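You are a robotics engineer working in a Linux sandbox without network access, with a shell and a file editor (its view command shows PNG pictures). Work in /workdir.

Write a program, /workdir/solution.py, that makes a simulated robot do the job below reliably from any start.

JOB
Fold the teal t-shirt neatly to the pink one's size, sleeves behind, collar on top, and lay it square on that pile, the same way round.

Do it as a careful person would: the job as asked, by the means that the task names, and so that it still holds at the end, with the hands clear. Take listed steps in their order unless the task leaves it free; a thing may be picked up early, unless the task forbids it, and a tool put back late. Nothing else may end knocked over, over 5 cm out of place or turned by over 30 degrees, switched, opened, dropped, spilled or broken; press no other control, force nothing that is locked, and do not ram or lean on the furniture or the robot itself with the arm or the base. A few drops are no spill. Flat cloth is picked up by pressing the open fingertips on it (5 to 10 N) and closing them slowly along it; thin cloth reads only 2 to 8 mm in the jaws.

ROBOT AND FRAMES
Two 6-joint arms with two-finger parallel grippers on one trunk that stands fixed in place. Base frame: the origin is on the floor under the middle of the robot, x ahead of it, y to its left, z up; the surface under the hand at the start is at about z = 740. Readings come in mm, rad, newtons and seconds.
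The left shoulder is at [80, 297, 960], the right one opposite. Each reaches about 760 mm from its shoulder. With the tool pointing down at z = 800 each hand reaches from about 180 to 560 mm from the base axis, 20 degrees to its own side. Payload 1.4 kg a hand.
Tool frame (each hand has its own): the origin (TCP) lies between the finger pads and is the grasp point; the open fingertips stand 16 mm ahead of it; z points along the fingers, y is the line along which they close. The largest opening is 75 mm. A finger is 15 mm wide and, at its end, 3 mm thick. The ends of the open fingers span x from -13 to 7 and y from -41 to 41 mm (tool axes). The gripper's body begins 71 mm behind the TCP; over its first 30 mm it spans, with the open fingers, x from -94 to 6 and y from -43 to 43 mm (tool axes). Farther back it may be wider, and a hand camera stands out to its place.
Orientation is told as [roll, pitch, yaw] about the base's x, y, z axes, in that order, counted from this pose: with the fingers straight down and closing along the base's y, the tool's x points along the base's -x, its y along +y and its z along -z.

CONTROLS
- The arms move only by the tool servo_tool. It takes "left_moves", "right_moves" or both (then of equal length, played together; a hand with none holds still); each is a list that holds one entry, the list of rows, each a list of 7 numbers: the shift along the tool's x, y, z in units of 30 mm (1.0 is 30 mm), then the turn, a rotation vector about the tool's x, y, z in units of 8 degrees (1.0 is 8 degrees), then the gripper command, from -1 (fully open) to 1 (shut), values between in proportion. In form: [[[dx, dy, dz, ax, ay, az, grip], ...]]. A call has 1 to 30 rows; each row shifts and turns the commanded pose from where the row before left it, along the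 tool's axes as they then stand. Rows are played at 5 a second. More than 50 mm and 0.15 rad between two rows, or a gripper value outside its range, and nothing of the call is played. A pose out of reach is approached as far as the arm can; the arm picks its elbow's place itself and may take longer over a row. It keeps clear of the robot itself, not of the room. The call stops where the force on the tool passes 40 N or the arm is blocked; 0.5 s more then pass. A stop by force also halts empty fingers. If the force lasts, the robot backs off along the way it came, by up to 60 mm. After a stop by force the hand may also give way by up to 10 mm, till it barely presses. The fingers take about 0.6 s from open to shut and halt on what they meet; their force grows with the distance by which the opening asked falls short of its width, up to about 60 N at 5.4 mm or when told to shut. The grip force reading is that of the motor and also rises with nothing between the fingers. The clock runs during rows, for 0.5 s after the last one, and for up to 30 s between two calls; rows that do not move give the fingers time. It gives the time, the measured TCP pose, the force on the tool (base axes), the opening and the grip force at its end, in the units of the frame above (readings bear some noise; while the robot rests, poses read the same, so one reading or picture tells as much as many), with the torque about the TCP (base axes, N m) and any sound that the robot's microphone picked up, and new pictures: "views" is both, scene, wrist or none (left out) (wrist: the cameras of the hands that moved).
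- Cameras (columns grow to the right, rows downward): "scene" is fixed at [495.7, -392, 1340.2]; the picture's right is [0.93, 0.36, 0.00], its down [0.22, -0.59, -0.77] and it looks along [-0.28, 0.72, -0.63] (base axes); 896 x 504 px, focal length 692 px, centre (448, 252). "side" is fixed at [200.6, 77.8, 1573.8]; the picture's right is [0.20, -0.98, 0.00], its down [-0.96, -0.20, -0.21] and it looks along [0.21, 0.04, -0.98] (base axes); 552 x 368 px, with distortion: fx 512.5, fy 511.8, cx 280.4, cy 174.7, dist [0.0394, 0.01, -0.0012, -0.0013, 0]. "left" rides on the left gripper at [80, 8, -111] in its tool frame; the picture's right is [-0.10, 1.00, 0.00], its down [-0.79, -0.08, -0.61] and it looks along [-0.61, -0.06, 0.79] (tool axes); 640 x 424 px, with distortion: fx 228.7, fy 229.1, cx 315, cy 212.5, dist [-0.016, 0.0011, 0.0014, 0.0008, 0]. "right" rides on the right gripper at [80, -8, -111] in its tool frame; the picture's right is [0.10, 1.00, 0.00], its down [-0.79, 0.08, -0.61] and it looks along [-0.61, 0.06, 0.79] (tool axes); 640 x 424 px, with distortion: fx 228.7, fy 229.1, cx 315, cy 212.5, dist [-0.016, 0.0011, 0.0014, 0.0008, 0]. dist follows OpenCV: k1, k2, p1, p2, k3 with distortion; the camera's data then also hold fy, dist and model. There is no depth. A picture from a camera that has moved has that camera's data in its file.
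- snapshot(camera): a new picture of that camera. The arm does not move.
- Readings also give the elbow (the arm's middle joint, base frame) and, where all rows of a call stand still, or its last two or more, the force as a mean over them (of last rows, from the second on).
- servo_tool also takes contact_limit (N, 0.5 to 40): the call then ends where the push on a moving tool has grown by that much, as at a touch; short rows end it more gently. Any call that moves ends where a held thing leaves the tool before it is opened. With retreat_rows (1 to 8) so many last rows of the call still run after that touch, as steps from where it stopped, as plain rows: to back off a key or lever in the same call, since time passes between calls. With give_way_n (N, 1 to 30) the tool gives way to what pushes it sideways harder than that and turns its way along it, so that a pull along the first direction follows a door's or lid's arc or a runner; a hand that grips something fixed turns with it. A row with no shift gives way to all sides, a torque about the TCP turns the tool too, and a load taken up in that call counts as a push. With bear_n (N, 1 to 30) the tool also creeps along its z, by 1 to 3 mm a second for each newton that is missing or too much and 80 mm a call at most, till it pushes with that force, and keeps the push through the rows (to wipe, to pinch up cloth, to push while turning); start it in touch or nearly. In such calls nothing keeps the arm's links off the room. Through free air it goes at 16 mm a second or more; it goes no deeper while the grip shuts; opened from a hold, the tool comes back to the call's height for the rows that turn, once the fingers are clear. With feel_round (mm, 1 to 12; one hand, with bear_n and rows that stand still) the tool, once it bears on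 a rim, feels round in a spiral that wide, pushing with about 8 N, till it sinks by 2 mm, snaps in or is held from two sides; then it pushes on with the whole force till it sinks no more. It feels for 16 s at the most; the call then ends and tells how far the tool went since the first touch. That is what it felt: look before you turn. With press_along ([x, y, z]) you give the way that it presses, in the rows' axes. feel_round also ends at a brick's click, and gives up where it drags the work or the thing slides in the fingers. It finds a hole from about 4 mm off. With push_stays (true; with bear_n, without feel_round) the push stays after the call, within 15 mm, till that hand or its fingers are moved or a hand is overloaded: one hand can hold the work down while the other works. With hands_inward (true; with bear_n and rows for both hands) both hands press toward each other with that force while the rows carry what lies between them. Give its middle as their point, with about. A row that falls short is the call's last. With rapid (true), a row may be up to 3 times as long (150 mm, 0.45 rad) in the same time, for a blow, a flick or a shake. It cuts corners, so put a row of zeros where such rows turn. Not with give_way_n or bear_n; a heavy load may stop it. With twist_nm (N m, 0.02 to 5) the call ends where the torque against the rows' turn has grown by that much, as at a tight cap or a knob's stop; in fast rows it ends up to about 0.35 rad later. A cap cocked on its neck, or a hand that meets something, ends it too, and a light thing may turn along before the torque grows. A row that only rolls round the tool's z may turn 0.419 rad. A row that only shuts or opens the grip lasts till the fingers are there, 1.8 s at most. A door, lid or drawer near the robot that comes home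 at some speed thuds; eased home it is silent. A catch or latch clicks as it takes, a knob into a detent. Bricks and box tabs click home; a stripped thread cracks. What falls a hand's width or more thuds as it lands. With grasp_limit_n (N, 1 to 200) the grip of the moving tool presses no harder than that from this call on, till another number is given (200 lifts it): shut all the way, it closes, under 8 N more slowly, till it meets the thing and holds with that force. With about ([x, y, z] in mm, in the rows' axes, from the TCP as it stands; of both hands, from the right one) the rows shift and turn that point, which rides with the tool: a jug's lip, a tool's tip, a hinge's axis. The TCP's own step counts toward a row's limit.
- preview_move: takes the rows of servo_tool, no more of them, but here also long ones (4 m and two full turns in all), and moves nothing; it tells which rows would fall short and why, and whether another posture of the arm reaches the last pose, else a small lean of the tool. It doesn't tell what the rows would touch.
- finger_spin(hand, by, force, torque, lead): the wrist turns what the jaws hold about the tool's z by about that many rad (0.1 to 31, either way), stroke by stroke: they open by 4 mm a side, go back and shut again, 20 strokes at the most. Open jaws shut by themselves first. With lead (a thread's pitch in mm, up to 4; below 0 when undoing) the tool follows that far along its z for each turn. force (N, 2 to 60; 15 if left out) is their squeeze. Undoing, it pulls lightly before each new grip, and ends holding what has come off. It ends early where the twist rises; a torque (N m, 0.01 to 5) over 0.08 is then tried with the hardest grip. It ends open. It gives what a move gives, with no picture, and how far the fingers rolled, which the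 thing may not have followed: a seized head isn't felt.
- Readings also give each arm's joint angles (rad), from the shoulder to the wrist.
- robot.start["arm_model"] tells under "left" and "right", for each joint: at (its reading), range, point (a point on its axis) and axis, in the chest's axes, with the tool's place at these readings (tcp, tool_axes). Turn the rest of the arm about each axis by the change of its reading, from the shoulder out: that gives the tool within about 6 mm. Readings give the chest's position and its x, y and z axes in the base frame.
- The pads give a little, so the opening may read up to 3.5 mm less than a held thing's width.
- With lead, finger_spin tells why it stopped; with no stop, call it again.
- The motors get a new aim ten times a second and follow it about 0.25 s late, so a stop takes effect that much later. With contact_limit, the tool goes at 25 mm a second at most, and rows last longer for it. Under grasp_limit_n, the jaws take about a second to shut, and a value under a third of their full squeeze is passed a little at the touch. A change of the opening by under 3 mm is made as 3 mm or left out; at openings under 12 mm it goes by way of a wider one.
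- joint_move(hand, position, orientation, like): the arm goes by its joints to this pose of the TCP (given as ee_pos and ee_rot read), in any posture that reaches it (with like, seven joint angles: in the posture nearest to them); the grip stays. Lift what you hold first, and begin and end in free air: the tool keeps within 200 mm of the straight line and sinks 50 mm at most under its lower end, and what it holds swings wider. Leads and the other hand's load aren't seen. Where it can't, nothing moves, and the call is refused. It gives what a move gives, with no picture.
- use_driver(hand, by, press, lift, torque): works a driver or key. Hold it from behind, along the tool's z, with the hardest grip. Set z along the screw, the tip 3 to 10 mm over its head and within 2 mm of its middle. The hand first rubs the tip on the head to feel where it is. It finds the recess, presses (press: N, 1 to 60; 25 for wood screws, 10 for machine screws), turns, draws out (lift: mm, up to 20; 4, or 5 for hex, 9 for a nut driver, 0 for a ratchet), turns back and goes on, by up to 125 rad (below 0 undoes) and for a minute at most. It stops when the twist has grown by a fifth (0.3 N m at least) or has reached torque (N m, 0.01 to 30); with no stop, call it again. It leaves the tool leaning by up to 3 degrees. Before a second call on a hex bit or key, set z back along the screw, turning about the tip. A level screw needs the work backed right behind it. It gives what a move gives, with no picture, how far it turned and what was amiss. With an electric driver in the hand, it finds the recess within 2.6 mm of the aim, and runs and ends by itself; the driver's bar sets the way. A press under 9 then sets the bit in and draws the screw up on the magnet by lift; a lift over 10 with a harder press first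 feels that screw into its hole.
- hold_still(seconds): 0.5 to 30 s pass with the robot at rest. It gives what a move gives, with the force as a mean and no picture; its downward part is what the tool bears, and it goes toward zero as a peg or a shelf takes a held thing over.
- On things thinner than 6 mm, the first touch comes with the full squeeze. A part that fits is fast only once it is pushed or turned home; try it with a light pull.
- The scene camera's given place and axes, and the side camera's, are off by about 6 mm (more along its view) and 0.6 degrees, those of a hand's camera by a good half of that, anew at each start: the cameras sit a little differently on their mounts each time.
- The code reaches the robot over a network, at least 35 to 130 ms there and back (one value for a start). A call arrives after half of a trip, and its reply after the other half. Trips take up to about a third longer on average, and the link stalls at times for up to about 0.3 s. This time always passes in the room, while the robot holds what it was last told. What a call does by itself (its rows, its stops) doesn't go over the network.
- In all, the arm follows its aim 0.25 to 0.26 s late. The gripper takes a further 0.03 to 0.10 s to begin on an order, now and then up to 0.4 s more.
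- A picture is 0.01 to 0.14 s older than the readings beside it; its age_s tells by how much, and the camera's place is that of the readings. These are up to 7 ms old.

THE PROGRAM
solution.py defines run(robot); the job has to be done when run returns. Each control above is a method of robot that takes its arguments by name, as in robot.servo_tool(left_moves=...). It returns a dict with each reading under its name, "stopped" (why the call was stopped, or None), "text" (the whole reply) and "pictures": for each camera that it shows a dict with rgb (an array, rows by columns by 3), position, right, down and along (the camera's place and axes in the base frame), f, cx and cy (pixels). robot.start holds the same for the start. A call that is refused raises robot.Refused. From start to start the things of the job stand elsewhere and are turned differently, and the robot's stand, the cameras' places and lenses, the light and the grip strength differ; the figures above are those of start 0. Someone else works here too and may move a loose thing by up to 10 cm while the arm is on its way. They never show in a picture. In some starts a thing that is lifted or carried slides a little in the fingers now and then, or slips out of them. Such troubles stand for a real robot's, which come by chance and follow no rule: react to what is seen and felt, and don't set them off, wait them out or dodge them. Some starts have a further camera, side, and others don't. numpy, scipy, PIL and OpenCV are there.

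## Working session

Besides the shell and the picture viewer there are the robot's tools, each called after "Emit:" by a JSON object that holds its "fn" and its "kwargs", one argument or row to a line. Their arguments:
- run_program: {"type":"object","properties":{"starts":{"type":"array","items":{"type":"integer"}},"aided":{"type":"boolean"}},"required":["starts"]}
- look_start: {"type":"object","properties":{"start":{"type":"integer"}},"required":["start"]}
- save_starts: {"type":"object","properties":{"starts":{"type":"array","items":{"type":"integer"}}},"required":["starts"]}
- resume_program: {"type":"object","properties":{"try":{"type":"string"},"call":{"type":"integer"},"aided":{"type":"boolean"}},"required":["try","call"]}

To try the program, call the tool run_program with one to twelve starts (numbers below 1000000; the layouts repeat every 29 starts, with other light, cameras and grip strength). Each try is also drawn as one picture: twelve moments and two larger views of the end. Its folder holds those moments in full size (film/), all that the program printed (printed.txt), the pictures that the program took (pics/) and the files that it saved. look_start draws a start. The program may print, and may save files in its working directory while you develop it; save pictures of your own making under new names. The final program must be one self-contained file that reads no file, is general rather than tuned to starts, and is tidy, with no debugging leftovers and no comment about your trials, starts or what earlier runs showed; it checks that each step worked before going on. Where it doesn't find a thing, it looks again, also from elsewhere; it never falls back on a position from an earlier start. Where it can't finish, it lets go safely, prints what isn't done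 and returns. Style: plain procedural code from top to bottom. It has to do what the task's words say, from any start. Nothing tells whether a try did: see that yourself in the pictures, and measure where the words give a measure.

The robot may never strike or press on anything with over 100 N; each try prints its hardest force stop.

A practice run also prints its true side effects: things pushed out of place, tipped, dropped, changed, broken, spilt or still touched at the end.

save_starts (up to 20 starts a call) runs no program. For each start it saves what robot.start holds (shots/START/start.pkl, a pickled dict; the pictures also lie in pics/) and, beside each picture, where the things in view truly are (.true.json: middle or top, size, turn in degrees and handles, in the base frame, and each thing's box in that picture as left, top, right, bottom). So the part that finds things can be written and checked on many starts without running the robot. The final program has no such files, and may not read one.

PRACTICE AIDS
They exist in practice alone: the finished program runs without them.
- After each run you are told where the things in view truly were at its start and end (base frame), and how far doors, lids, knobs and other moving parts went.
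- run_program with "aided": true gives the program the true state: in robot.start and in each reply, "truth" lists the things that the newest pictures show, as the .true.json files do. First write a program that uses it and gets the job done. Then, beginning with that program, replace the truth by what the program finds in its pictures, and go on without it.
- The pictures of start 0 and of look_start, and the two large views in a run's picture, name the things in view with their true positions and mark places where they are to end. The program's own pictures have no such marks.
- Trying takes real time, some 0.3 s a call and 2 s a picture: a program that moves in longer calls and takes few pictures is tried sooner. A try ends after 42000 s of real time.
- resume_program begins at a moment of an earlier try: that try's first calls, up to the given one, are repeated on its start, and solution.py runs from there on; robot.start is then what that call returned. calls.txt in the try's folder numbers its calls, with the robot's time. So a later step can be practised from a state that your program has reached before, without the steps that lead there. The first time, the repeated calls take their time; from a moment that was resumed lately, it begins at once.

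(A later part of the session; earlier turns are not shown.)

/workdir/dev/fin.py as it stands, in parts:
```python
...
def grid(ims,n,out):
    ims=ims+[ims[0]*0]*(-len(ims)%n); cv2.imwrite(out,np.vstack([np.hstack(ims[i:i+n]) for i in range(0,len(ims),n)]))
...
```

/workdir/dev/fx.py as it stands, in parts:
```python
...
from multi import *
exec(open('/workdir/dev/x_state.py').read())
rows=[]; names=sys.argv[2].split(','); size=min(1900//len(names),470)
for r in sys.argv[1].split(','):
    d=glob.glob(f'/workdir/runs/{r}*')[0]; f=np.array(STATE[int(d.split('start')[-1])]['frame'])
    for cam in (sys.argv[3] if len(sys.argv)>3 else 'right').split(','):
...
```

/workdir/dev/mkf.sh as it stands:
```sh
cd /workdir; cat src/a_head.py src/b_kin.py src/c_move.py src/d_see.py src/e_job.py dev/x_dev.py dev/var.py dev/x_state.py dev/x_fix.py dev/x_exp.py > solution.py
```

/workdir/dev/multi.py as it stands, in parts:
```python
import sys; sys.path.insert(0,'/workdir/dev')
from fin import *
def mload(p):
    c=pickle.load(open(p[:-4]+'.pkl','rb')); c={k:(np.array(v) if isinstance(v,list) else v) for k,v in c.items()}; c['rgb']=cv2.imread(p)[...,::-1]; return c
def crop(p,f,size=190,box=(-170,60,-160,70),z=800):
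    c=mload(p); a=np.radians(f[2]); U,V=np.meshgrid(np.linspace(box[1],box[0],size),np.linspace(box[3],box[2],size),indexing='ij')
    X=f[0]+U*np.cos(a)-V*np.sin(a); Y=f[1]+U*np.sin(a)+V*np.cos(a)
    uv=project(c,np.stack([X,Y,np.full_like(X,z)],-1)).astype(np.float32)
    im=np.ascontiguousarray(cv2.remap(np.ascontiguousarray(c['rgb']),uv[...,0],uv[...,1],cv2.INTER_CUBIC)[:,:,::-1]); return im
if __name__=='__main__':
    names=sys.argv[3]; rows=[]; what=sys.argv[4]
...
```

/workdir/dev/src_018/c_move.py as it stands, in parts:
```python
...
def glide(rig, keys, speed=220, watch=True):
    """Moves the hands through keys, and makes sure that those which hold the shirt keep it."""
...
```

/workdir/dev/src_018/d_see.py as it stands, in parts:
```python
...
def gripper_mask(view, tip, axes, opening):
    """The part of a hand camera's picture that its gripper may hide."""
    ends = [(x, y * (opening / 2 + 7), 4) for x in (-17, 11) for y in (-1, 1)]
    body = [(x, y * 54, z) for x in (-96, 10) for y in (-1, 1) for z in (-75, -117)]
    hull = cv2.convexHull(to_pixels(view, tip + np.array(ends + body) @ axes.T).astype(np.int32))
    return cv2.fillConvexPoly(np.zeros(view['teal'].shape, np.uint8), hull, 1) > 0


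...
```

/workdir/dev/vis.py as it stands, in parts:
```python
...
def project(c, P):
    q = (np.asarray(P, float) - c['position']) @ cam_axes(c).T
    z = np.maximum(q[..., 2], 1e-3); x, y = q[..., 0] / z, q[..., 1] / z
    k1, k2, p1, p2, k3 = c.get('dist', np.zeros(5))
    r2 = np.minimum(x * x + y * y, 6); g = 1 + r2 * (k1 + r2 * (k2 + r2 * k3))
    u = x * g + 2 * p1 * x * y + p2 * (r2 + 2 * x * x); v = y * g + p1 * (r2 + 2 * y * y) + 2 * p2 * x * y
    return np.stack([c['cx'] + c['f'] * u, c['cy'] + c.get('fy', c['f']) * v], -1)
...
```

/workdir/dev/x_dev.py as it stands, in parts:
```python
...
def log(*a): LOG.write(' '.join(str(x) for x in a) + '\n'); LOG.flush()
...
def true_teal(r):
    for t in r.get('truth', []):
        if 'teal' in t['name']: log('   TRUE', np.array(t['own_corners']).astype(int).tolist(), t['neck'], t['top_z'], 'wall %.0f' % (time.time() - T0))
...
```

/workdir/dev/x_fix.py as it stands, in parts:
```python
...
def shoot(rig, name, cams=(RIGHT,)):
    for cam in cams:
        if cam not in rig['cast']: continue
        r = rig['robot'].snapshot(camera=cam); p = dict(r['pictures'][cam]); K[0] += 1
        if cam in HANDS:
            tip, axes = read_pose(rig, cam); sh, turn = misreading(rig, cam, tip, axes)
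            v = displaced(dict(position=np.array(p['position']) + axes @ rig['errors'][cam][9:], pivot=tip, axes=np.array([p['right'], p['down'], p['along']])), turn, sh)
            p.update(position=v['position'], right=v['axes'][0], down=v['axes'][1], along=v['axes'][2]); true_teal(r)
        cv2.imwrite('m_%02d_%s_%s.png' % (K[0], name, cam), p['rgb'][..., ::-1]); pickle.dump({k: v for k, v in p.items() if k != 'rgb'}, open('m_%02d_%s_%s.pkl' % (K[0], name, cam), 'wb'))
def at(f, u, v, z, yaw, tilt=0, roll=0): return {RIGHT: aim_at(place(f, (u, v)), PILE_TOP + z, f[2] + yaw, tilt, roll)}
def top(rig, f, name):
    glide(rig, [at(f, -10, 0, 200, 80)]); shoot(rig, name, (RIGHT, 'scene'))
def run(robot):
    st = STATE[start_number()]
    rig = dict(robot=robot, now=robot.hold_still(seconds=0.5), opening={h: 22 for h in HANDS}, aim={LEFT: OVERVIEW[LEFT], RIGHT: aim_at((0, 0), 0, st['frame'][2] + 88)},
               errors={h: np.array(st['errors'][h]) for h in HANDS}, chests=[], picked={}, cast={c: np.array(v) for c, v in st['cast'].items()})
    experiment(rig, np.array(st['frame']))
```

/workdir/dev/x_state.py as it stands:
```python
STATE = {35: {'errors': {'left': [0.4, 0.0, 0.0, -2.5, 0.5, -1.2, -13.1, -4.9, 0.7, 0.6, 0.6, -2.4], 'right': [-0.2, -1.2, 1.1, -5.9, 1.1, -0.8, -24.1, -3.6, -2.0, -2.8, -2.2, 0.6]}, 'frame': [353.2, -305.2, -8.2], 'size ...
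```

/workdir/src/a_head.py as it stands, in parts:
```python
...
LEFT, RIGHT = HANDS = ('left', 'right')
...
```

View /tmp/a.png

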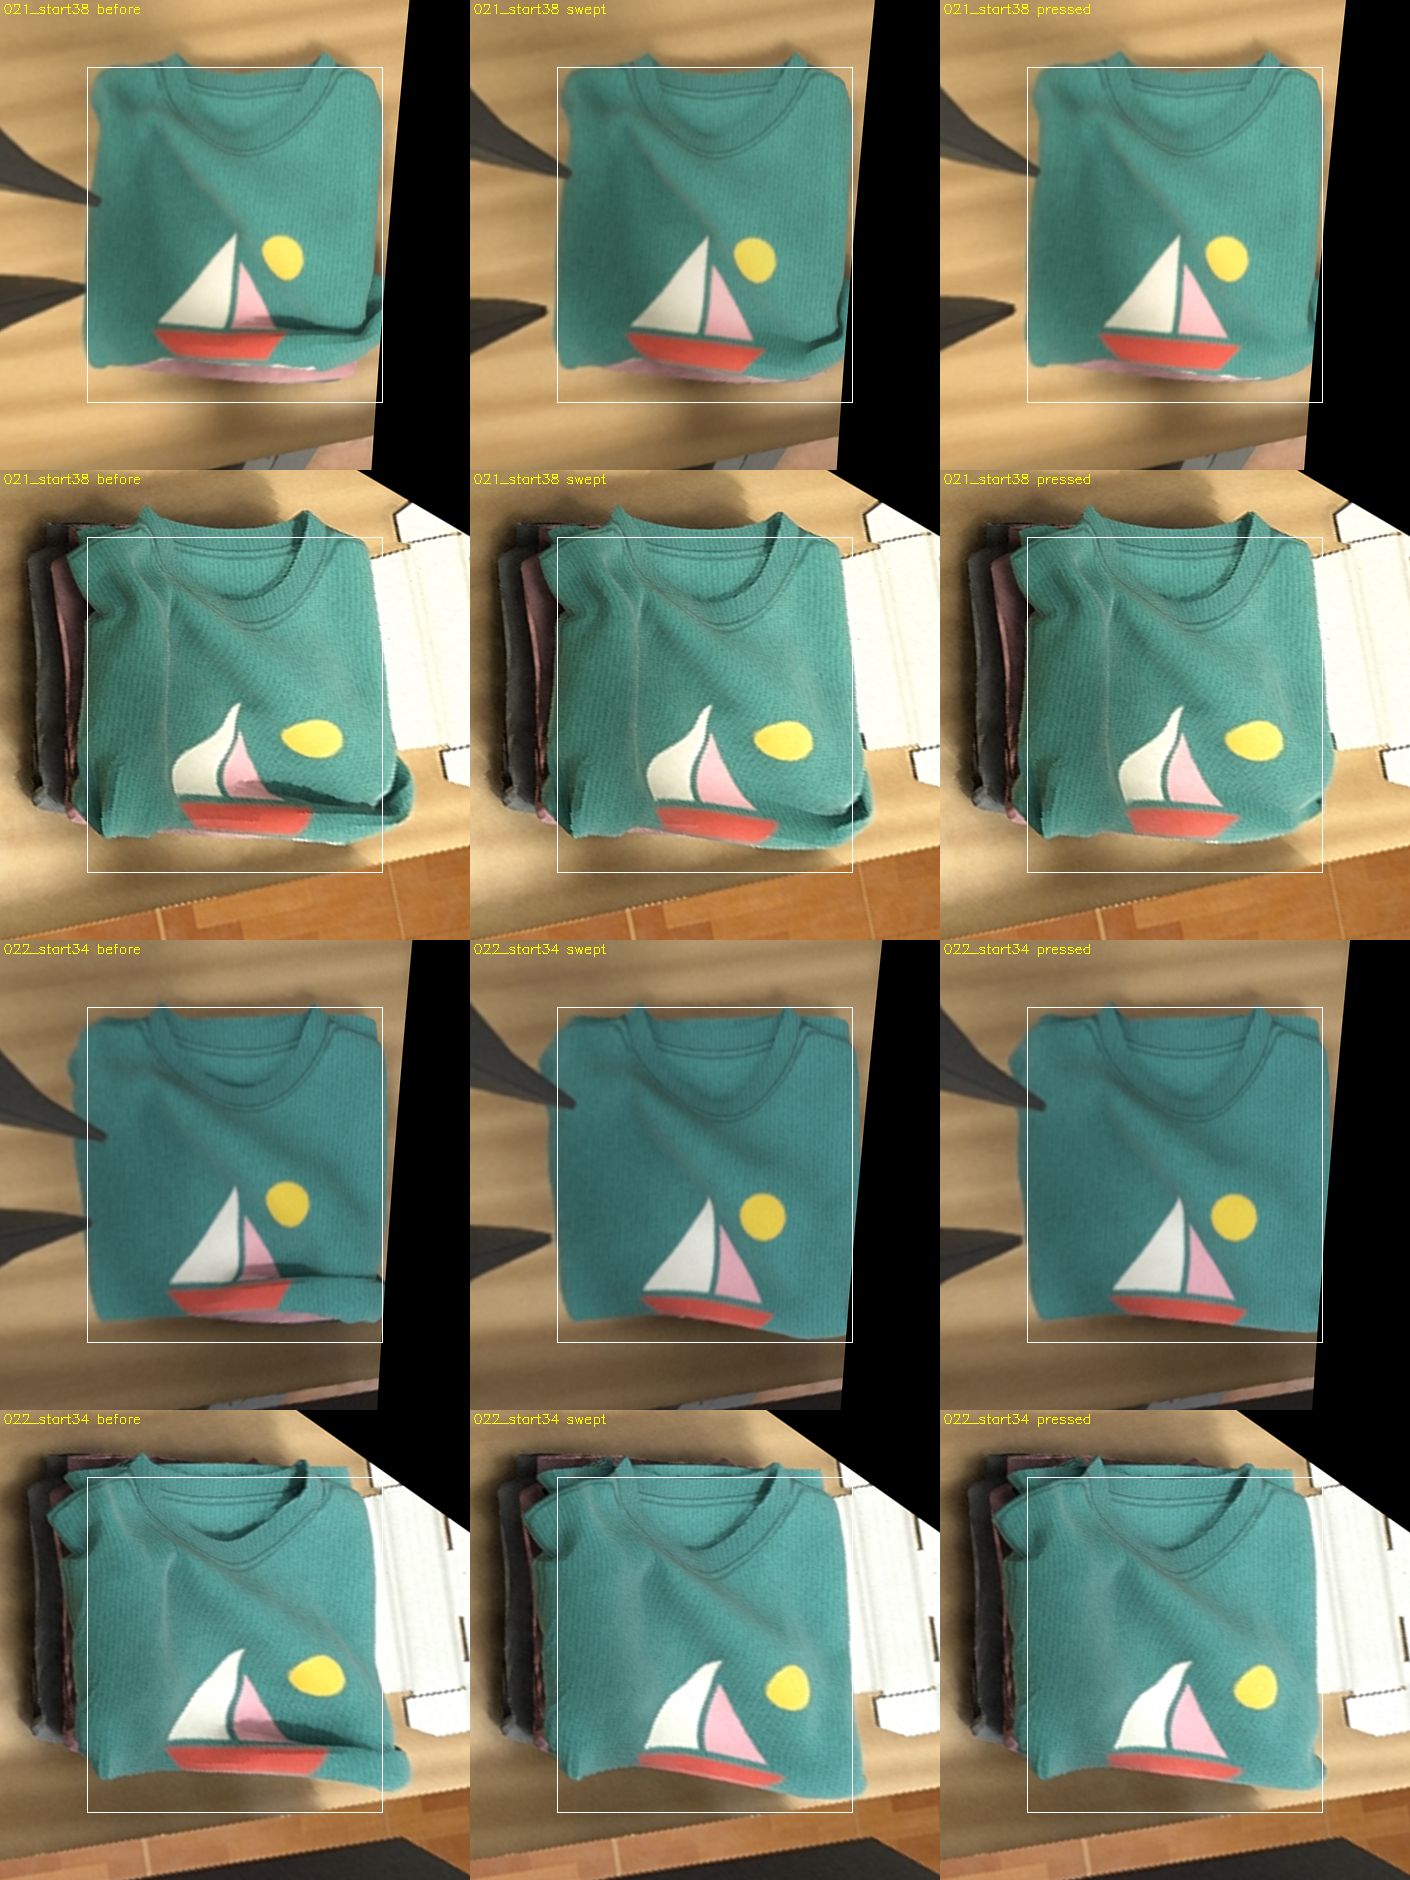

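```bash
cd /workdir; cat > dev/hm.py <<'E'
import sys; sys.path.insert(0,'/workdir/dev')
from multi import *
exec(open('/workdir/dev/x_state.py').read())
def hmap(paths,f,size=340,R=170):
    zs=np.arange(776,850,1.5); cost=[]
    cs=[mload(p) for p in paths]; a=np.radians(f[2]); U,V=np.meshgrid(np.linspace(R,-R,size),np.linspace(R,-R,size),indexing='ij')
    X=f[0]+U*np.cos(a)-V*np.sin(a); Y=f[1]+U*np.sin(a)+V*np.cos(a)
    gs=[np.log(c['rgb'].astype(np.float32).mean(2)+5) for c in cs]; gs=[cv2.GaussianBlur(g,(0,0),0.7)-cv2.GaussianBlur(g,(0,0),5) for g in gs]
    B=lambda x:cv2.GaussianBlur(x,(0,0),6)
    for z in zs:
        ims=[]
        for c,g in zip(cs,gs):
            uv=project(c,np.stack([X,Y,np.full_like(X,z)],-1)).astype(np.float32); ims.append(cv2.remap(g,uv[...,0],uv[...,1],cv2.INTER_CUBIC))
        cost.append(sum(B(ims[i]*ims[j])/np.sqrt(B(ims[i]**2)*B(ims[j]**2)+1e-12) for i in range(len(ims)) for j in range(i)))
    return zs[np.argmax(cost,0)]-781
if __name__=='__main__':
    out=[]
    for r in sys.argv[1].split(','):
        d=glob.glob(f'/workdir/runs/{r}*')[0]; f=np.array(STATE[int(d.split('start')[-1])]['frame'])
        for n in sys.argv[2].split(','):
            ps=sorted(glob.glob(d+f'/m_*_{n}_right.png')); h=hmap(ps,f)
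            im=cv2.resize(cv2.applyColorMap((h*4).clip(0,255).astype(np.uint8),cv2.COLORMAP_JET),None,fx=2,fy=2); ph=crop(ps[1],f,680,(-170,170,-170,170),805)
            for i in range(70,280,25):
                for j in range(70,280,25): cv2.putText(im,'%d'%np.median(h[i-4:i+5,j-4:j+5]),(2*j-10,2*i+5),0,0.45,(0,0,0),1)
            out.append(np.hstack([im,ph]))
    cv2.imwrite('/tmp/a.png',np.vstack(out))
E
python3 dev/hm.py 021,022 near
```

```text
(no output)
```

View /tmp/a.png

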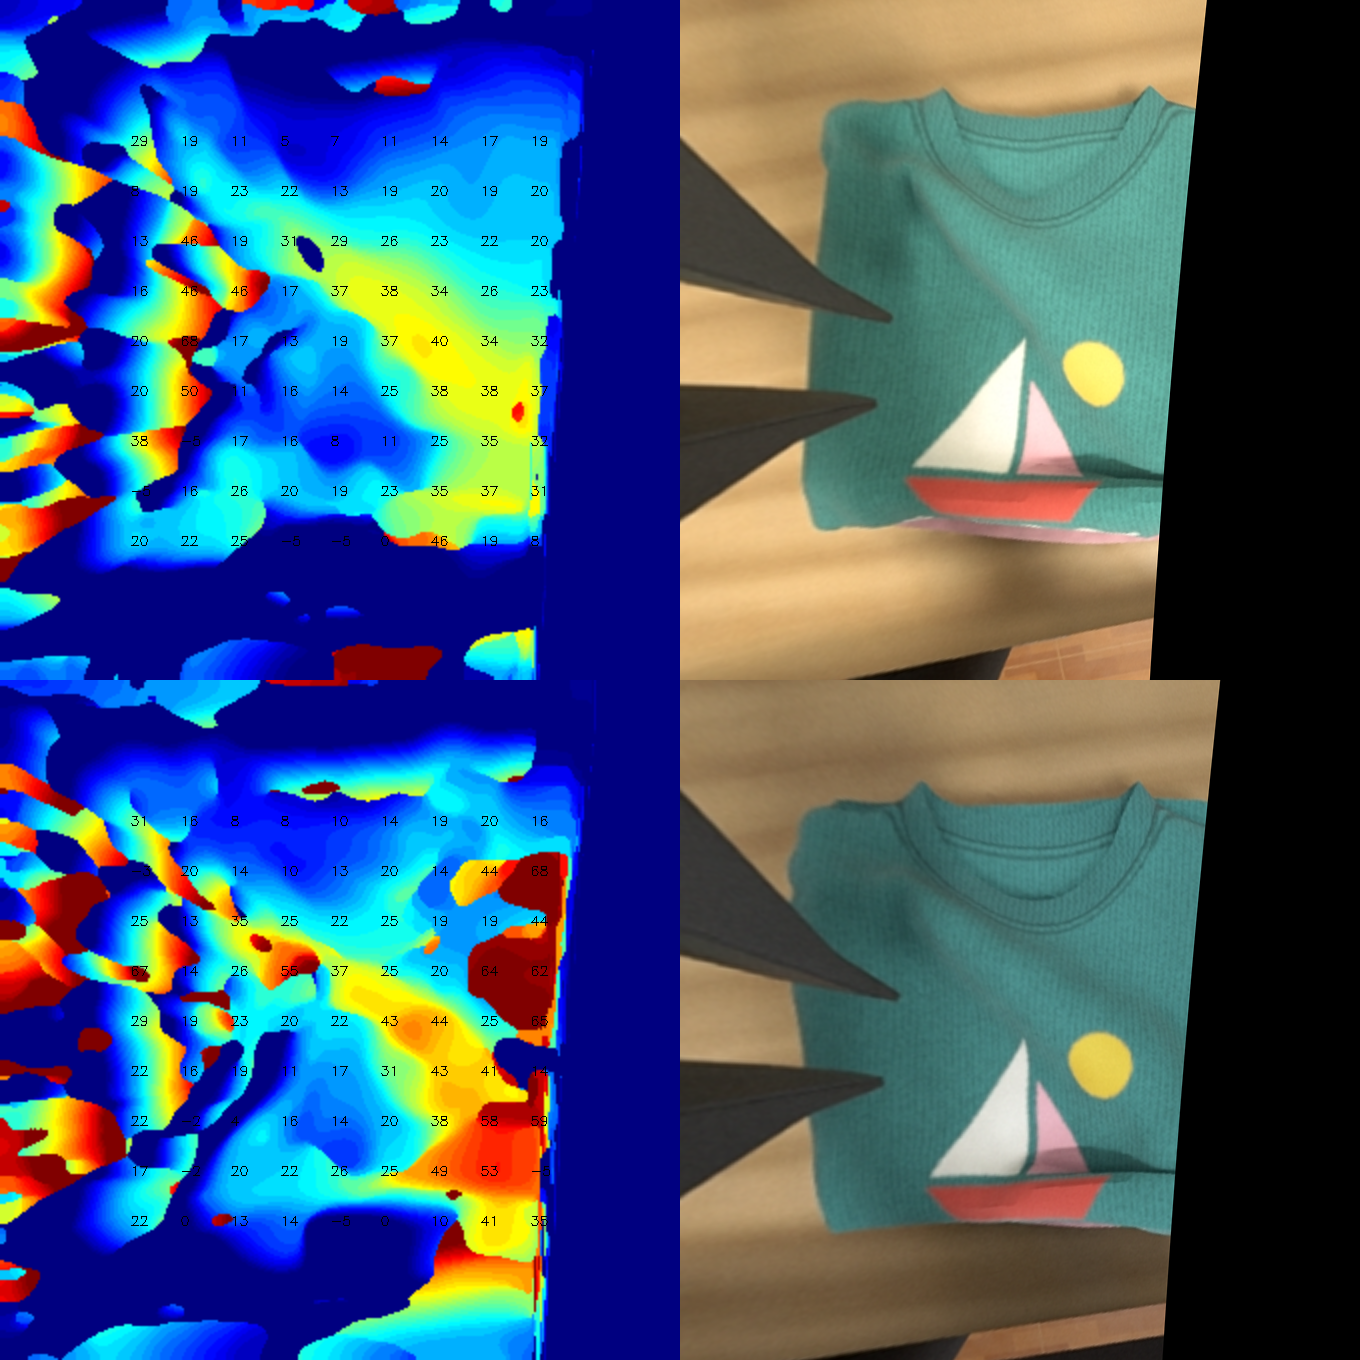

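```bash
cd /workdir; python3 - <<'E'
s=open('dev/x_fix.py').read()
s=s.replace("true_teal(r)\n","p['free'] = ~gripper_mask(dict(v, lens=np.array([[p['f'], 0, p['cx']], [0, p['f'], p['cy']], [0, 0, 1]]), teal=p['rgb'][..., 0]), tip + sh, turn @ axes, 22); true_teal(r)\n")
s=s.replace("def top(rig, f, name):\n    glide(rig, [at(f, -10, 0, 200, 80)]); shoot(rig, name, (RIGHT, 'scene'))",
"""def top(rig, f, name):
    glide(rig, [at(f, -10, -30, 215, 80)]); shoot(rig, name, (RIGHT, 'scene'))
def scan(rig, f, name):
    keep = rig['opening'][RIGHT]; rig['opening'][RIGHT] = 22
    for u, v in ((-30, -50), (20, -50), (20, 10), (-30, 10), (-30, 70), (20, 70)):
        glide(rig, [at(f, u, v, 130, 80)]); shoot(rig, 'n' + name)
    top(rig, f, name); rig['opening'][RIGHT] = keep
def stroke(rig, f, way, yaw, opening=36, speed=70):
    rig['opening'][RIGHT] = opening
    glide(rig, [at(f, *way[0][:2], 100, yaw), at(f, *way[0][:2], 60, yaw)])
    glide(rig, [at(f, *w, yaw) for w in way] + [at(f, *way[-1][:2], 70, yaw)], speed)
def pat(rig, f, spots, yaw, opening=60, z=2):
    rig['opening'][RIGHT] = opening
    glide(rig, [at(f, *spots[0], 90, yaw)])
    glide(rig, [at(f, *s, h, yaw) for s in spots for h in (62, z, z + 1, 62)], 130)""")
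open('dev/x_fix.py','w').write(s)
s=open('dev/hm.py').read()
s=s.replace("ims=[]\n","ims=[];ok=[]\n").replace("ims.append(cv2.remap(g,uv[...,0],uv[...,1],cv2.INTER_CUBIC))","ims.append(cv2.remap(g,uv[...,0],uv[...,1],cv2.INTER_CUBIC)); ok.append(cv2.erode(cv2.remap(c['free'].astype(np.uint8),uv[...,0],uv[...,1],cv2.INTER_NEAREST),np.ones((9,9))))")
s=s.replace("cost.append(sum(B(ims[i]*ims[j])/np.sqrt(B(ims[i]**2)*B(ims[j]**2)+1e-12) for i in range(len(ims)) for j in range(i)))",
"P=[(i,j) for i in range(len(ims)) for j in range(i) if np.linalg.norm(cs[i]['position']-cs[j]['position'])<90]; n=[np.sqrt(B(x*x)+1e-8) for x in ims]\n        cost.append(sum(ok[i]*ok[j]*B(ims[i]*ims[j])/n[i]/n[j] for i,j in P)/(sum(ok[i]*ok[j] for i,j in P)+0.3))")
s=s[:s.index("if __name__")]+'''if __name__=='__main__':
    out=[]
    for r in sys.argv[1].split(','):
        d=glob.glob(f'/workdir/runs/{r}*')[0]; f=np.array(STATE[int(d.split('start')[-1])]['frame'])
        for n in sys.argv[2].split(','):
            ps=sorted(glob.glob(d+f'/m_*_n{n}_right.png'))
            if not ps: continue
            h=hmap(ps,f,300,150); h=cv2.medianBlur(h.astype(np.float32),5); k=470/300
            im=cv2.resize(cv2.applyColorMap((h*4.5).clip(0,255).astype(np.uint8),cv2.COLORMAP_JET),(470,470)); ph=crop(glob.glob(d+f'/m_*_{n}_right.png')[0],f,470,(-150,150,-150,150),800)
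            for i in range(50,260,25):
                for j in range(50,260,25): cv2.putText(im,'%d'%np.median(h[i-4:i+5,j-4:j+5]),(int(k*j)-10,int(k*i)+5),0,0.45,(0,0,0),1)
            cv2.rectangle(ph,(int(43*k),int(29*k)),(int(257*k),int(271*k)),(255,255,255),1)
            c=h[55:240,62:238]; cv2.putText(ph,'%s %s std %.1f p10 %d p90 %d'%(d.split('/')[-1],n,c.std(),*np.percentile(c,[10,90])),(3,14),0,0.5,(0,0,255),1)
            out.append(np.hstack([im,ph]))
    grid(out,2,'/tmp/a.png')
'''
open('dev/hm.py','w').write(s)
E
cat > dev/x_exp.py <<'E'
def experiment(rig, f):
    stroke(rig, f, [(-20, -80, 34), (-85, -82, 30), (-130, -85, 24)], 30)
    scan(rig, f, 'swept')
    pat(rig, f, [(-95, -85), (-30, -85), (40, -85)], 80, 40)
    pat(rig, f, [(-10, -35), (25, 15), (60, 75), (0, 80), (-70, 80)], 80, 40)
    scan(rig, f, 'patted')
E
bash dev/mkf.sh; cd /tmp/dry/a; python3 /workdir/dev/dry3.py 38; python3 /workdir/dev/dry3.py 34
```

```text
38 time 43
34 stroke                       rows 15 gap 482@14 margin {'r': 0.45} body {'r': -11} wall 337 lean {'r': 1} <<<
34 scan                         rows 8 gap 463@7 margin {'r': 0.36} body {'r': -1} wall 337 lean {'r': 1} <<<
34 time 43
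```

Emit:
{"fn": "resume_program", "kwargs": {
  "try": "020_start34",
  "call": 92,
  "aided": true
}}

```text
start 34: the program ran to its end; ended at 195 s after 38 calls; force stops 0; side effects: none; picture: runs/023_start34/film.png
truly, at the start (base frame, mm): teal t-shirt middle [447.0, 95.0, 742.0], its own corners (two of the hem, then the upper outer ends) [[187.0, 277.0, 742.0], [187.0, -87.0, 743.0], [574.0, -180.0, 743.0], [574.0, 369.0, 743.0]], the middle of its top edge [671.0, 95.0, 742.0], 100% lying open; folded pink t-shirt middle [339.0, -323.0, 771.0], turned -100.0 degrees; folded grey t-shirt middle [337.0, -326.0, 750.0], turned -103.0 degrees
truly, at the end (base frame, mm): teal t-shirt middle [332.0, -325.0, 794.0], its own corners (two of the hem, then the upper outer ends) [[462.0, -285.0, 783.0], [434.0, -381.0, 783.0], [336.0, -289.0, 782.0], [374.0, -335.0, 782.0]], the middle of its top edge [439.0, -348.0, 789.0], 28% lying open; folded pink t-shirt middle [339.0, -323.0, 771.0], turned -100.0 degrees; folded grey t-shirt middle [337.0, -326.0, 750.0], turned -103.0 degrees; white card box inner wall middle [313.0, -488.0, 741.0], turned to 0.0 degrees (shut 90.0, open 0.0); white card box wall top middle [313.0, -510.0, 741.0], turned to 0.0 degrees (shut 90.0, open 0.0); white card box front wall middle [313.0, -533.0, 741.0], turned to -0.0 degrees (shut 90.0, open 0.0); white card box left front ear middle [413.0, -532.0, 741.0], turned to 0.0 degrees (shut 90.0, open 0.0); white card box right front ear middle [212.0, -532.0, 741.0], turned to 0.0 degrees (shut 90.0, open 0.0); brown heat tape middle [483.0, -520.0, 748.0], turned -90.0 degrees; white card box middle [313.0, -623.0, 741.0], turned 180.0 degrees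; white card box left side middle [413.0, -623.0, 741.0], turned to 0.0 degrees (shut 90.0, open 0.0); white card box right side middle [212.0, -623.0, 741.0], turned to 0.0 degrees (shut 90.0, open 0.0); blue tin middle [483.0, -610.0, 748.0], turned -90.0 degrees
truly, parts that move: white card box inner wall turns from 90 (shut) to 0 (open) degrees: 0 at the start, 0 to 0 on the way, 0 at the end; white card box wall top turns from 90 (shut) to 0 (open) degrees: 0 at the start, 0 to 0 on the way, 0 at the end; white card box front wall turns from 90 (shut) to 0 (open) degrees: -0 at the start, -0 to -0 on the way, -0 at the end; white card box left front ear turns from 90 (shut) to 0 (open) degrees: 0 at the start, 0 to 0 on the way, 0 at the end; white card box right front ear turns from 90 (shut) to 0 (open) degrees: 0 at the start, 0 to 0 on the way, 0 at the end; white card box left side turns from 90 (shut) to 0 (open) degrees: 0 at the start, 0 to 0 on the way, 0 at the end; white card box right side turns from 90 (shut) to 0 (open) degrees: 0 at the start, 0 to 0 on the way, 0 at the end; white card box back wall turns from 90 (shut) to 0 (open) degrees: -0 at the start, -0 to -0 on the way, -0 at the end
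```

```bash
cd /workdir; python3 dev/hm.py 023 swept,patted; grep TRUE runs/023*/log.txt | awk '{print $(NF-2)}' | tr '\n' ' '; grep pat runs/023*/log.txt | cut -c1-120
```

```text
823.0 823.0 823.0 823.0 823.0 823.0 823.0 818.0 818.0 818.0 818.0 818.0 818.0 818.0  10 pat                        t=170.8 r [ 227.2 -399.4  873.3] [ 1. -1. 74.] F [2. 1. 2.] w 40.1 0.1 
 11 pat                        t=175.8 r [ 353.8 -420.2  841.1] [ 1. -1. 74.] F [ 0. -0. -1.] w 40.1 0.1 
 12 pat                        t=177.0 r [ 318.9 -362.   873.7] [ 1. -1. 74.] F [ 1. -1.  0.] w 40.1 0.1 
 13 pat                        t=183.6 r [ 290.8 -244.2  844.5] [ 2. -0. 74.] F [ 4.  0. -0.] w 40.1 0.0 
 14 pat                        t=185.4 r [ 271.3 -241.9  840.9] [ 2. -0. 74.] F [ 2. -1. -2.] w 40.1 0.1 
```

View /tmp/a.png

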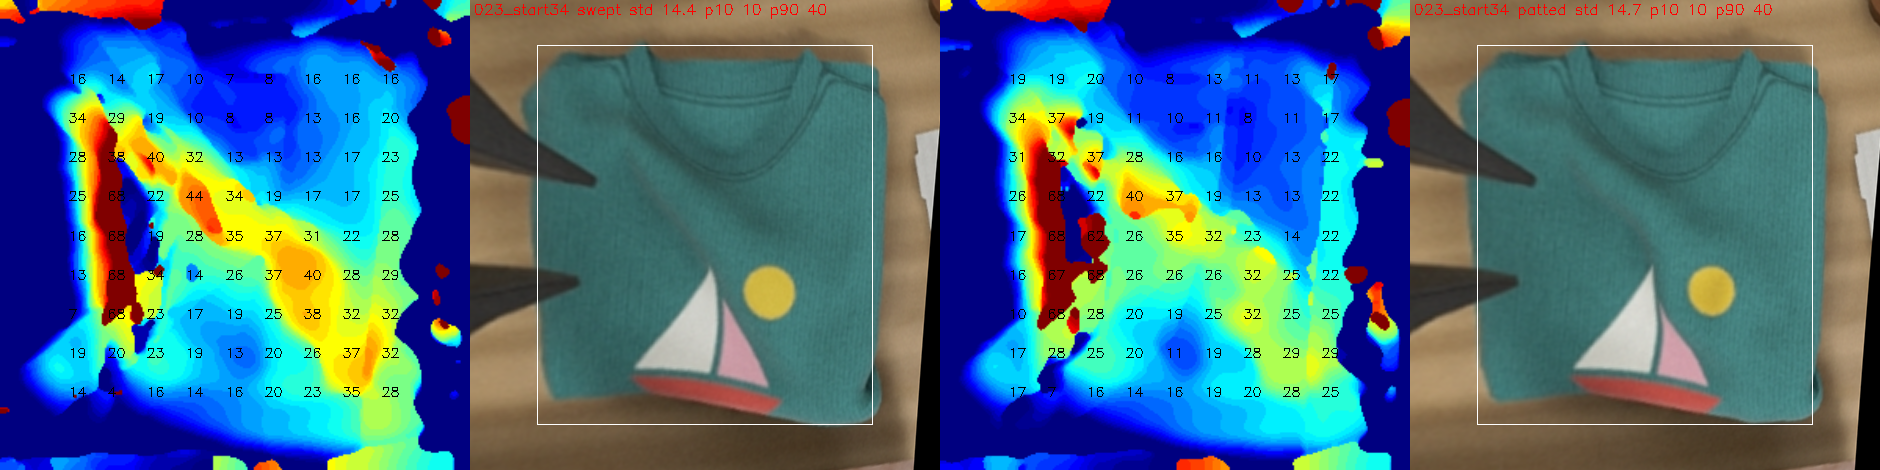

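```bash
cd /workdir; cat > dev/x_exp.py <<'E'
def experiment(rig, f):
    stroke(rig, f, [(-20, -80, 34), (-85, -82, 30), (-130, -85, 24)], 30)
    stroke(rig, f, [(30, -15, 16), (-20, 25, 12), (-75, 70, 12), (-100, 90, 20)], -35, 60)
    scan(rig, f, 'a')
    stroke(rig, f, [(-25, 0, 16), (25, -40, 12), (75, -75, 12), (90, -88, 20)], -35, 60)
    scan(rig, f, 'b')
E
sed -i 's/zs=np.arange(776,850,1.5)/zs=np.arange(780,832,1.5)/' dev/hm.py
bash dev/mkf.sh; cd /tmp/dry/a; python3 /workdir/dev/dry3.py 38; python3 /workdir/dev/dry3.py 34
```

```text
38 time 47
34 stroke                       rows 15 gap 482@14 margin {'r': 0.45} body {'r': -11} wall 337 lean {'r': 1} <<<
34 stroke                       rows 11 gap 483@9 margin {'r': 0.44} body {'r': -1} wall 337 lean {'r': 1} <<<
34 time 47
```

Emit:
{"fn": "resume_program", "kwargs": {
  "try": "020_start34",
  "call": 92
}}

```text
start 34: the program ran to its end; ended at 199 s after 37 calls; force stops 0; side effects: none; picture: runs/024_start34/film.png
truly, at the start (base frame, mm): teal t-shirt middle [447.0, 95.0, 742.0], its own corners (two of the hem, then the upper outer ends) [[187.0, 277.0, 742.0], [187.0, -87.0, 743.0], [574.0, -180.0, 743.0], [574.0, 369.0, 743.0]], the middle of its top edge [671.0, 95.0, 742.0], 100% lying open; folded pink t-shirt middle [339.0, -323.0, 771.0], turned -100.0 degrees; folded grey t-shirt middle [337.0, -326.0, 750.0], turned -103.0 degrees
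truly, at the end (base frame, mm): teal t-shirt middle [279.0, -261.0, 783.0], its own corners (two of the hem, then the upper outer ends) [[402.0, -225.0, 758.0], [392.0, -335.0, 783.0], [301.0, -254.0, 782.0], [337.0, -271.0, 786.0]], the middle of its top edge [371.0, -232.0, 792.0], 25% lying open; folded pink t-shirt middle [339.0, -323.0, 771.0], turned -100.0 degrees; folded grey t-shirt middle [337.0, -326.0, 750.0], turned -103.0 degrees; white card box inner wall middle [313.0, -488.0, 741.0], turned to 0.0 degrees (shut 90.0, open 0.0); white card box wall top middle [313.0, -510.0, 741.0], turned to 0.0 degrees (shut 90.0, open 0.0); white card box front wall middle [313.0, -533.0, 741.0], turned to -0.0 degrees (shut 90.0, open 0.0); white card box left front ear middle [413.0, -532.0, 741.0], turned to 0.0 degrees (shut 90.0, open 0.0); white card box right front ear middle [212.0, -532.0, 741.0], turned to 0.0 degrees (shut 90.0, open 0.0); brown heat tape middle [483.0, -520.0, 748.0], turned -90.0 degrees; white card box middle [313.0, -623.0, 741.0], turned 180.0 degrees; white card box left side middle [413.0, -623.0, 741.0], turned to 0.0 degrees (shut 90.0, open 0.0); white card box right side middle [212.0, -623.0, 741.0], turned to 0.0 degrees (shut 90.0, open 0.0); blue tin middle [483.0, -610.0, 748.0], turned -90.0 degrees
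truly, parts that move: white card box inner wall turns from 90 (shut) to 0 (open) degrees: 0 at the start, 0 to 0 on the way, 0 at the end; white card box wall top turns from 90 (shut) to 0 (open) degrees: 0 at the start, 0 to 0 on the way, 0 at the end; white card box front wall turns from 90 (shut) to 0 (open) degrees: -0 at the start, -0 to -0 on the way, -0 at the end; white card box left front ear turns from 90 (shut) to 0 (open) degrees: 0 at the start, 0 to 0 on the way, 0 at the end; white card box right front ear turns from 90 (shut) to 0 (open) degrees: 0 at the start, 0 to 0 on the way, 0 at the end; white card box left side turns from 90 (shut) to 0 (open) degrees: 0 at the start, 0 to 0 on the way, 0 at the end; white card box right side turns from 90 (shut) to 0 (open) degrees: 0 at the start, 0 to 0 on the way, 0 at the end; white card box back wall turns from 90 (shut) to 0 (open) degrees: -0 at the start, -0 to -0 on the way, -0 at the end
```

Emit:
{"fn": "resume_program", "kwargs": {
  "try": "020_start38",
  "call": 92
}}

```text
start 38: the program ran to its end; ended at 200 s after 37 calls; force stops 0; side effects: none; picture: runs/025_start38/film.png
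truly, at the start (base frame, mm): teal t-shirt middle [485.0, 134.0, 742.0], its own corners (two of the hem, then the upper outer ends) [[212.0, 296.0, 742.0], [240.0, -68.0, 743.0], [632.0, -130.0, 743.0], [591.0, 417.0, 743.0]], the middle of its top edge [708.0, 150.0, 742.0], 100% lying open; folded pink t-shirt middle [391.0, -295.0, 771.0], turned -102.0 degrees; folded grey t-shirt middle [389.0, -296.0, 750.0], turned -105.0 degrees
truly, at the end (base frame, mm): teal t-shirt middle [350.0, -241.0, 783.0], its own corners (two of the hem, then the upper outer ends) [[449.0, -196.0, 748.0], [463.0, -315.0, 783.0], [397.0, -266.0, 782.0], [381.0, -249.0, 784.0]], the middle of its top edge [437.0, -226.0, 787.0], 28% lying open; folded pink t-shirt middle [391.0, -295.0, 771.0], turned -102.0 degrees; folded grey t-shirt middle [389.0, -296.0, 750.0], turned -105.0 degrees; white card box inner wall middle [363.0, -488.0, 741.0], turned to 0.0 degrees (shut 90.0, open 0.0); white card box wall top middle [363.0, -510.0, 741.0], turned to 0.0 degrees (shut 90.0, open 0.0); white card box front wall middle [363.0, -533.0, 741.0], turned to -0.0 degrees (shut 90.0, open 0.0); white card box left front ear middle [463.0, -532.0, 741.0], turned to 0.0 degrees (shut 90.0, open 0.0); white card box right front ear middle [263.0, -532.0, 741.0], turned to 0.0 degrees (shut 90.0, open 0.0); brown heat tape middle [533.0, -520.0, 748.0], turned -90.0 degrees; white card box middle [363.0, -623.0, 741.0], turned -180.0 degrees; white card box left side middle [464.0, -623.0, 741.0], turned to 0.0 degrees (shut 90.0, open 0.0); white card box right side middle [262.0, -623.0, 741.0], turned to 0.0 degrees (shut 90.0, open 0.0); blue tin middle [533.0, -610.0, 748.0],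 turned -90.0 degrees
truly, parts that move: white card box inner wall turns from 90 (shut) to 0 (open) degrees: 0 at the start, 0 to 0 on the way, 0 at the end; white card box wall top turns from 90 (shut) to 0 (open) degrees: 0 at the start, 0 to 0 on the way, 0 at the end; white card box front wall turns from 90 (shut) to 0 (open) degrees: -0 at the start, -0 to -0 on the way, -0 at the end; white card box left front ear turns from 90 (shut) to 0 (open) degrees: 0 at the start, 0 to 0 on the way, 0 at the end; white card box right front ear turns from 90 (shut) to 0 (open) degrees: 0 at the start, 0 to 0 on the way, 0 at the end; white card box left side turns from 90 (shut) to 0 (open) degrees: 0 at the start, 0 to 0 on the way, 0 at the end; white card box right side turns from 90 (shut) to 0 (open) degrees: 0 at the start, 0 to 0 on the way, 0 at the end; white card box back wall turns from 90 (shut) to 0 (open) degrees: -0 at the start, -0 to -0 on the way, -0 at the end
```

```bash
cd /workdir; python3 dev/hm.py 024,025 a,b; grep stroke runs/024*/log.txt | cut -c1-120
```

```text
  1 stroke                     t=154.9 r [ 298.2 -406.4  843.5] [ 1. -0. 24.] F [2. 0. 2.] w 36.1 0.1 
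  2 stroke                     t=158.5 r [ 187.2 -391.2  847.1] [ 2.  0. 23.] F [-1.  1. -3.] w 36.1 0.0 
  3 stroke                     t=161.3 r [ 359.5 -349.8  845.5] [  1.   1. -41.] F [ 0. -0.  0.] w 60.1 0.1 
  4 stroke                     t=166.1 r [ 246.5 -223.6  848.2] [ -0.   2. -41.] F [ 1. -0. -2.] w 60.1 0.0 
 12 stroke                     t=182.6 r [ 308.6 -326.2  846.2] [  1.   1. -41.] F [ 1. -0.  1.] w 60.1 0.1 
 13 stroke                     t=187.0 r [ 403.2 -431.5  843.8] [  1.   2. -42.] F [-2.  1. -1.] w 60.1 0.1 
```

View /tmp/a.png

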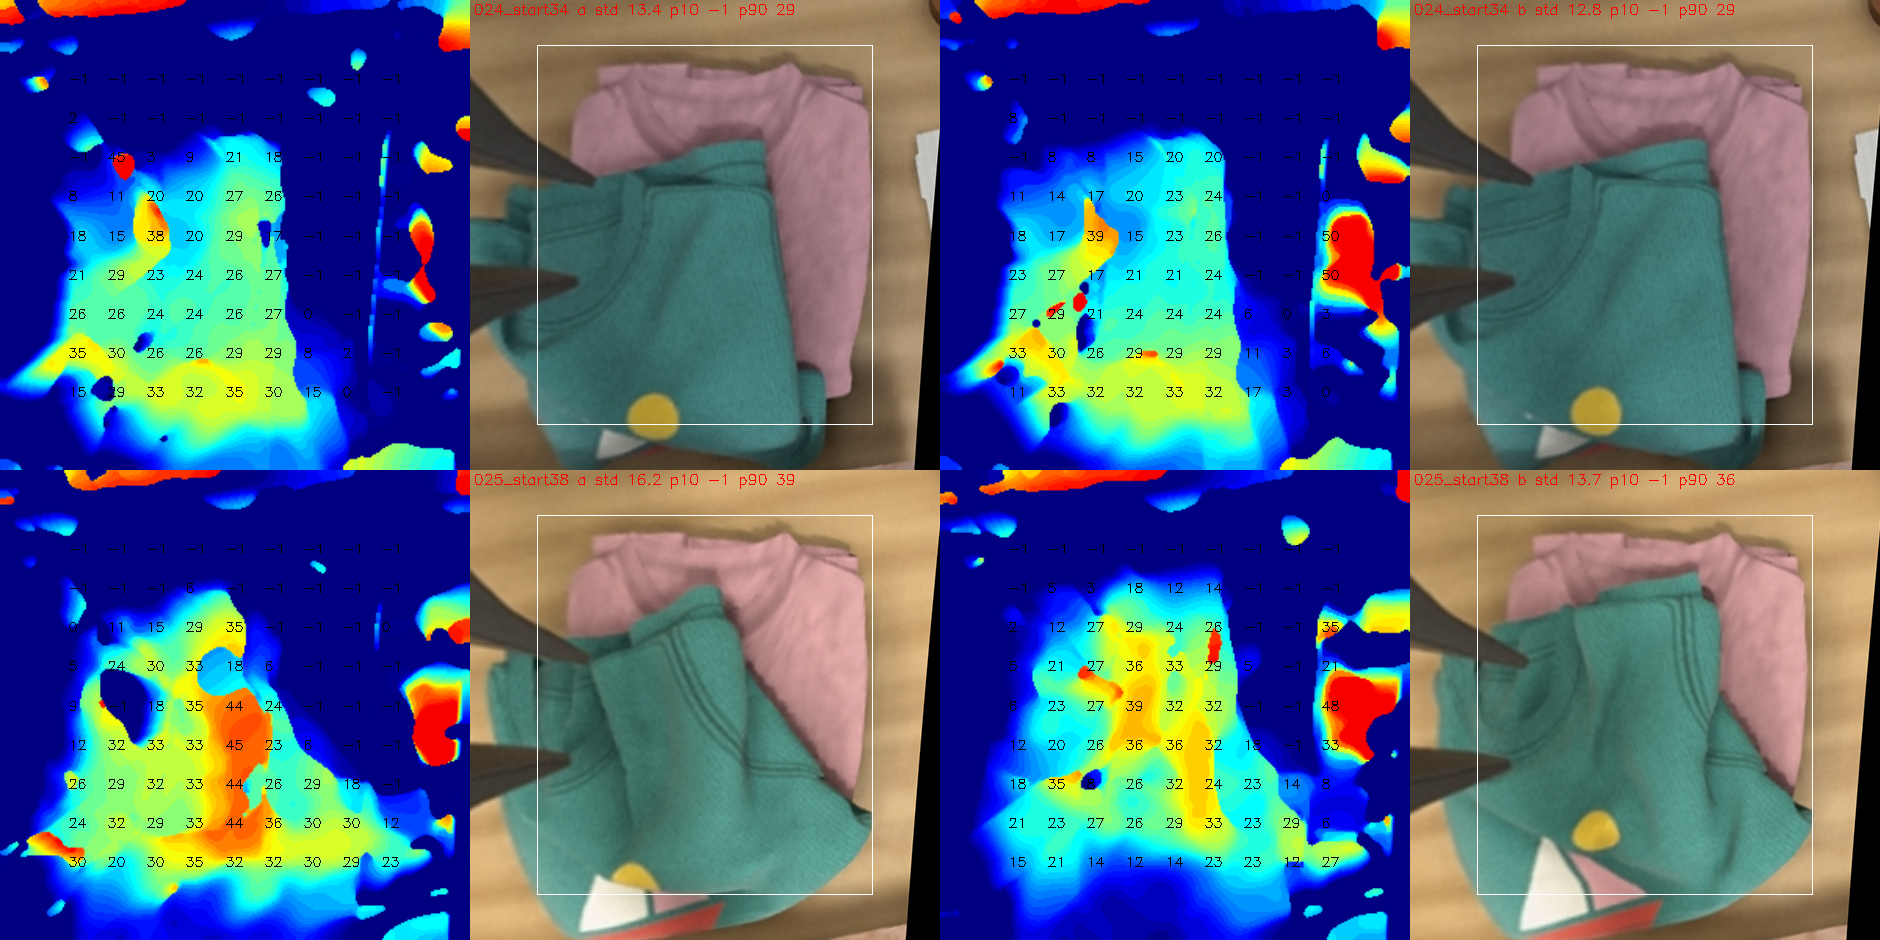

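```bash
cd /workdir; cat >> dev/x_fix.py <<'E'
def nudge(rig, f, spot, by, yaw, opening=30, z=8):
    rig['opening'][RIGHT] = opening; end = np.add(spot, by)
    glide(rig, [at(f, *spot, 100, yaw), at(f, *spot, 55, yaw)])
    glide(rig, [at(f, *spot, z, yaw), at(f, *spot, z - 1, yaw)], 90)
    glide(rig, [at(f, *end, z - 1, yaw)], 40)
    glide(rig, [at(f, *end, 70, yaw)], 120)
E
cat > dev/x_exp.py <<'E'
def experiment(rig, f):
    stroke(rig, f, [(-55, -88, 34), (-85, -88, 30), (-125, -90, 28)], 30, 30)
    pat(rig, f, [(-98, -85)], 30, 30)
    top(rig, f, 's')
    nudge(rig, f, (-80, 80), (-16, 3), -10)
    scan(rig, f, 'a')
    nudge(rig, f, (85, -80), (12, -5), 0)
    scan(rig, f, 'b')
E
bash dev/mkf.sh; cd /tmp/dry/a; python3 /workdir/dev/dry3.py 38; python3 /workdir/dev/dry3.py 34
```

```text
38 time 49
34 stroke                       rows 11 gap 482@10 margin {'r': 0.49} body {'r': -7} wall 337 lean {'r': 1} <<<
34 time 49
```

Emit:
{"fn": "resume_program", "kwargs": {
  "try": "020_start34",
  "call": 92
}}

```text
start 34: the program ran to its end; ended at 201 s after 46 calls; force stops 0; side effects: none; picture: runs/026_start34/film.png
truly, at the start (base frame, mm): teal t-shirt middle [447.0, 95.0, 742.0], its own corners (two of the hem, then the upper outer ends) [[187.0, 277.0, 742.0], [187.0, -87.0, 743.0], [574.0, -180.0, 743.0], [574.0, 369.0, 743.0]], the middle of its top edge [671.0, 95.0, 742.0], 100% lying open; folded pink t-shirt middle [339.0, -323.0, 771.0], turned -100.0 degrees; folded grey t-shirt middle [337.0, -326.0, 750.0], turned -103.0 degrees
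truly, at the end (base frame, mm): teal t-shirt middle [330.0, -325.0, 794.0], its own corners (two of the hem, then the upper outer ends) [[461.0, -286.0, 783.0], [433.0, -382.0, 783.0], [336.0, -289.0, 782.0], [374.0, -336.0, 782.0]], the middle of its top edge [439.0, -349.0, 789.0], 29% lying open; folded pink t-shirt middle [339.0, -323.0, 771.0], turned -100.0 degrees; folded grey t-shirt middle [337.0, -326.0, 750.0], turned -103.0 degrees; white card box inner wall middle [313.0, -488.0, 741.0], turned to 0.0 degrees (shut 90.0, open 0.0); white card box wall top middle [313.0, -510.0, 741.0], turned to 0.0 degrees (shut 90.0, open 0.0); white card box front wall middle [313.0, -533.0, 741.0], turned to -0.0 degrees (shut 90.0, open 0.0); white card box left front ear middle [413.0, -532.0, 741.0], turned to 0.0 degrees (shut 90.0, open 0.0); white card box right front ear middle [212.0, -532.0, 741.0], turned to 0.0 degrees (shut 90.0, open 0.0); brown heat tape middle [483.0, -520.0, 748.0], turned -90.0 degrees; white card box middle [313.0, -623.0, 741.0], turned 180.0 degrees; white card box left side middle [413.0, -623.0, 741.0], turned to 0.0 degrees (shut 90.0, open 0.0); white card box right side middle [212.0, -623.0, 741.0], turned to 0.0 degrees (shut 90.0, open 0.0); blue tin middle [483.0, -610.0, 748.0], turned -90.0 degrees
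truly, parts that move: white card box inner wall turns from 90 (shut) to 0 (open) degrees: 0 at the start, 0 to 0 on the way, 0 at the end; white card box wall top turns from 90 (shut) to 0 (open) degrees: 0 at the start, 0 to 0 on the way, 0 at the end; white card box front wall turns from 90 (shut) to 0 (open) degrees: -0 at the start, -0 to -0 on the way, -0 at the end; white card box left front ear turns from 90 (shut) to 0 (open) degrees: 0 at the start, 0 to 0 on the way, 0 at the end; white card box right front ear turns from 90 (shut) to 0 (open) degrees: 0 at the start, 0 to 0 on the way, 0 at the end; white card box left side turns from 90 (shut) to 0 (open) degrees: 0 at the start, 0 to 0 on the way, 0 at the end; white card box right side turns from 90 (shut) to 0 (open) degrees: 0 at the start, 0 to 0 on the way, 0 at the end; white card box back wall turns from 90 (shut) to 0 (open) degrees: -0 at the start, -0 to -0 on the way, -0 at the end
```

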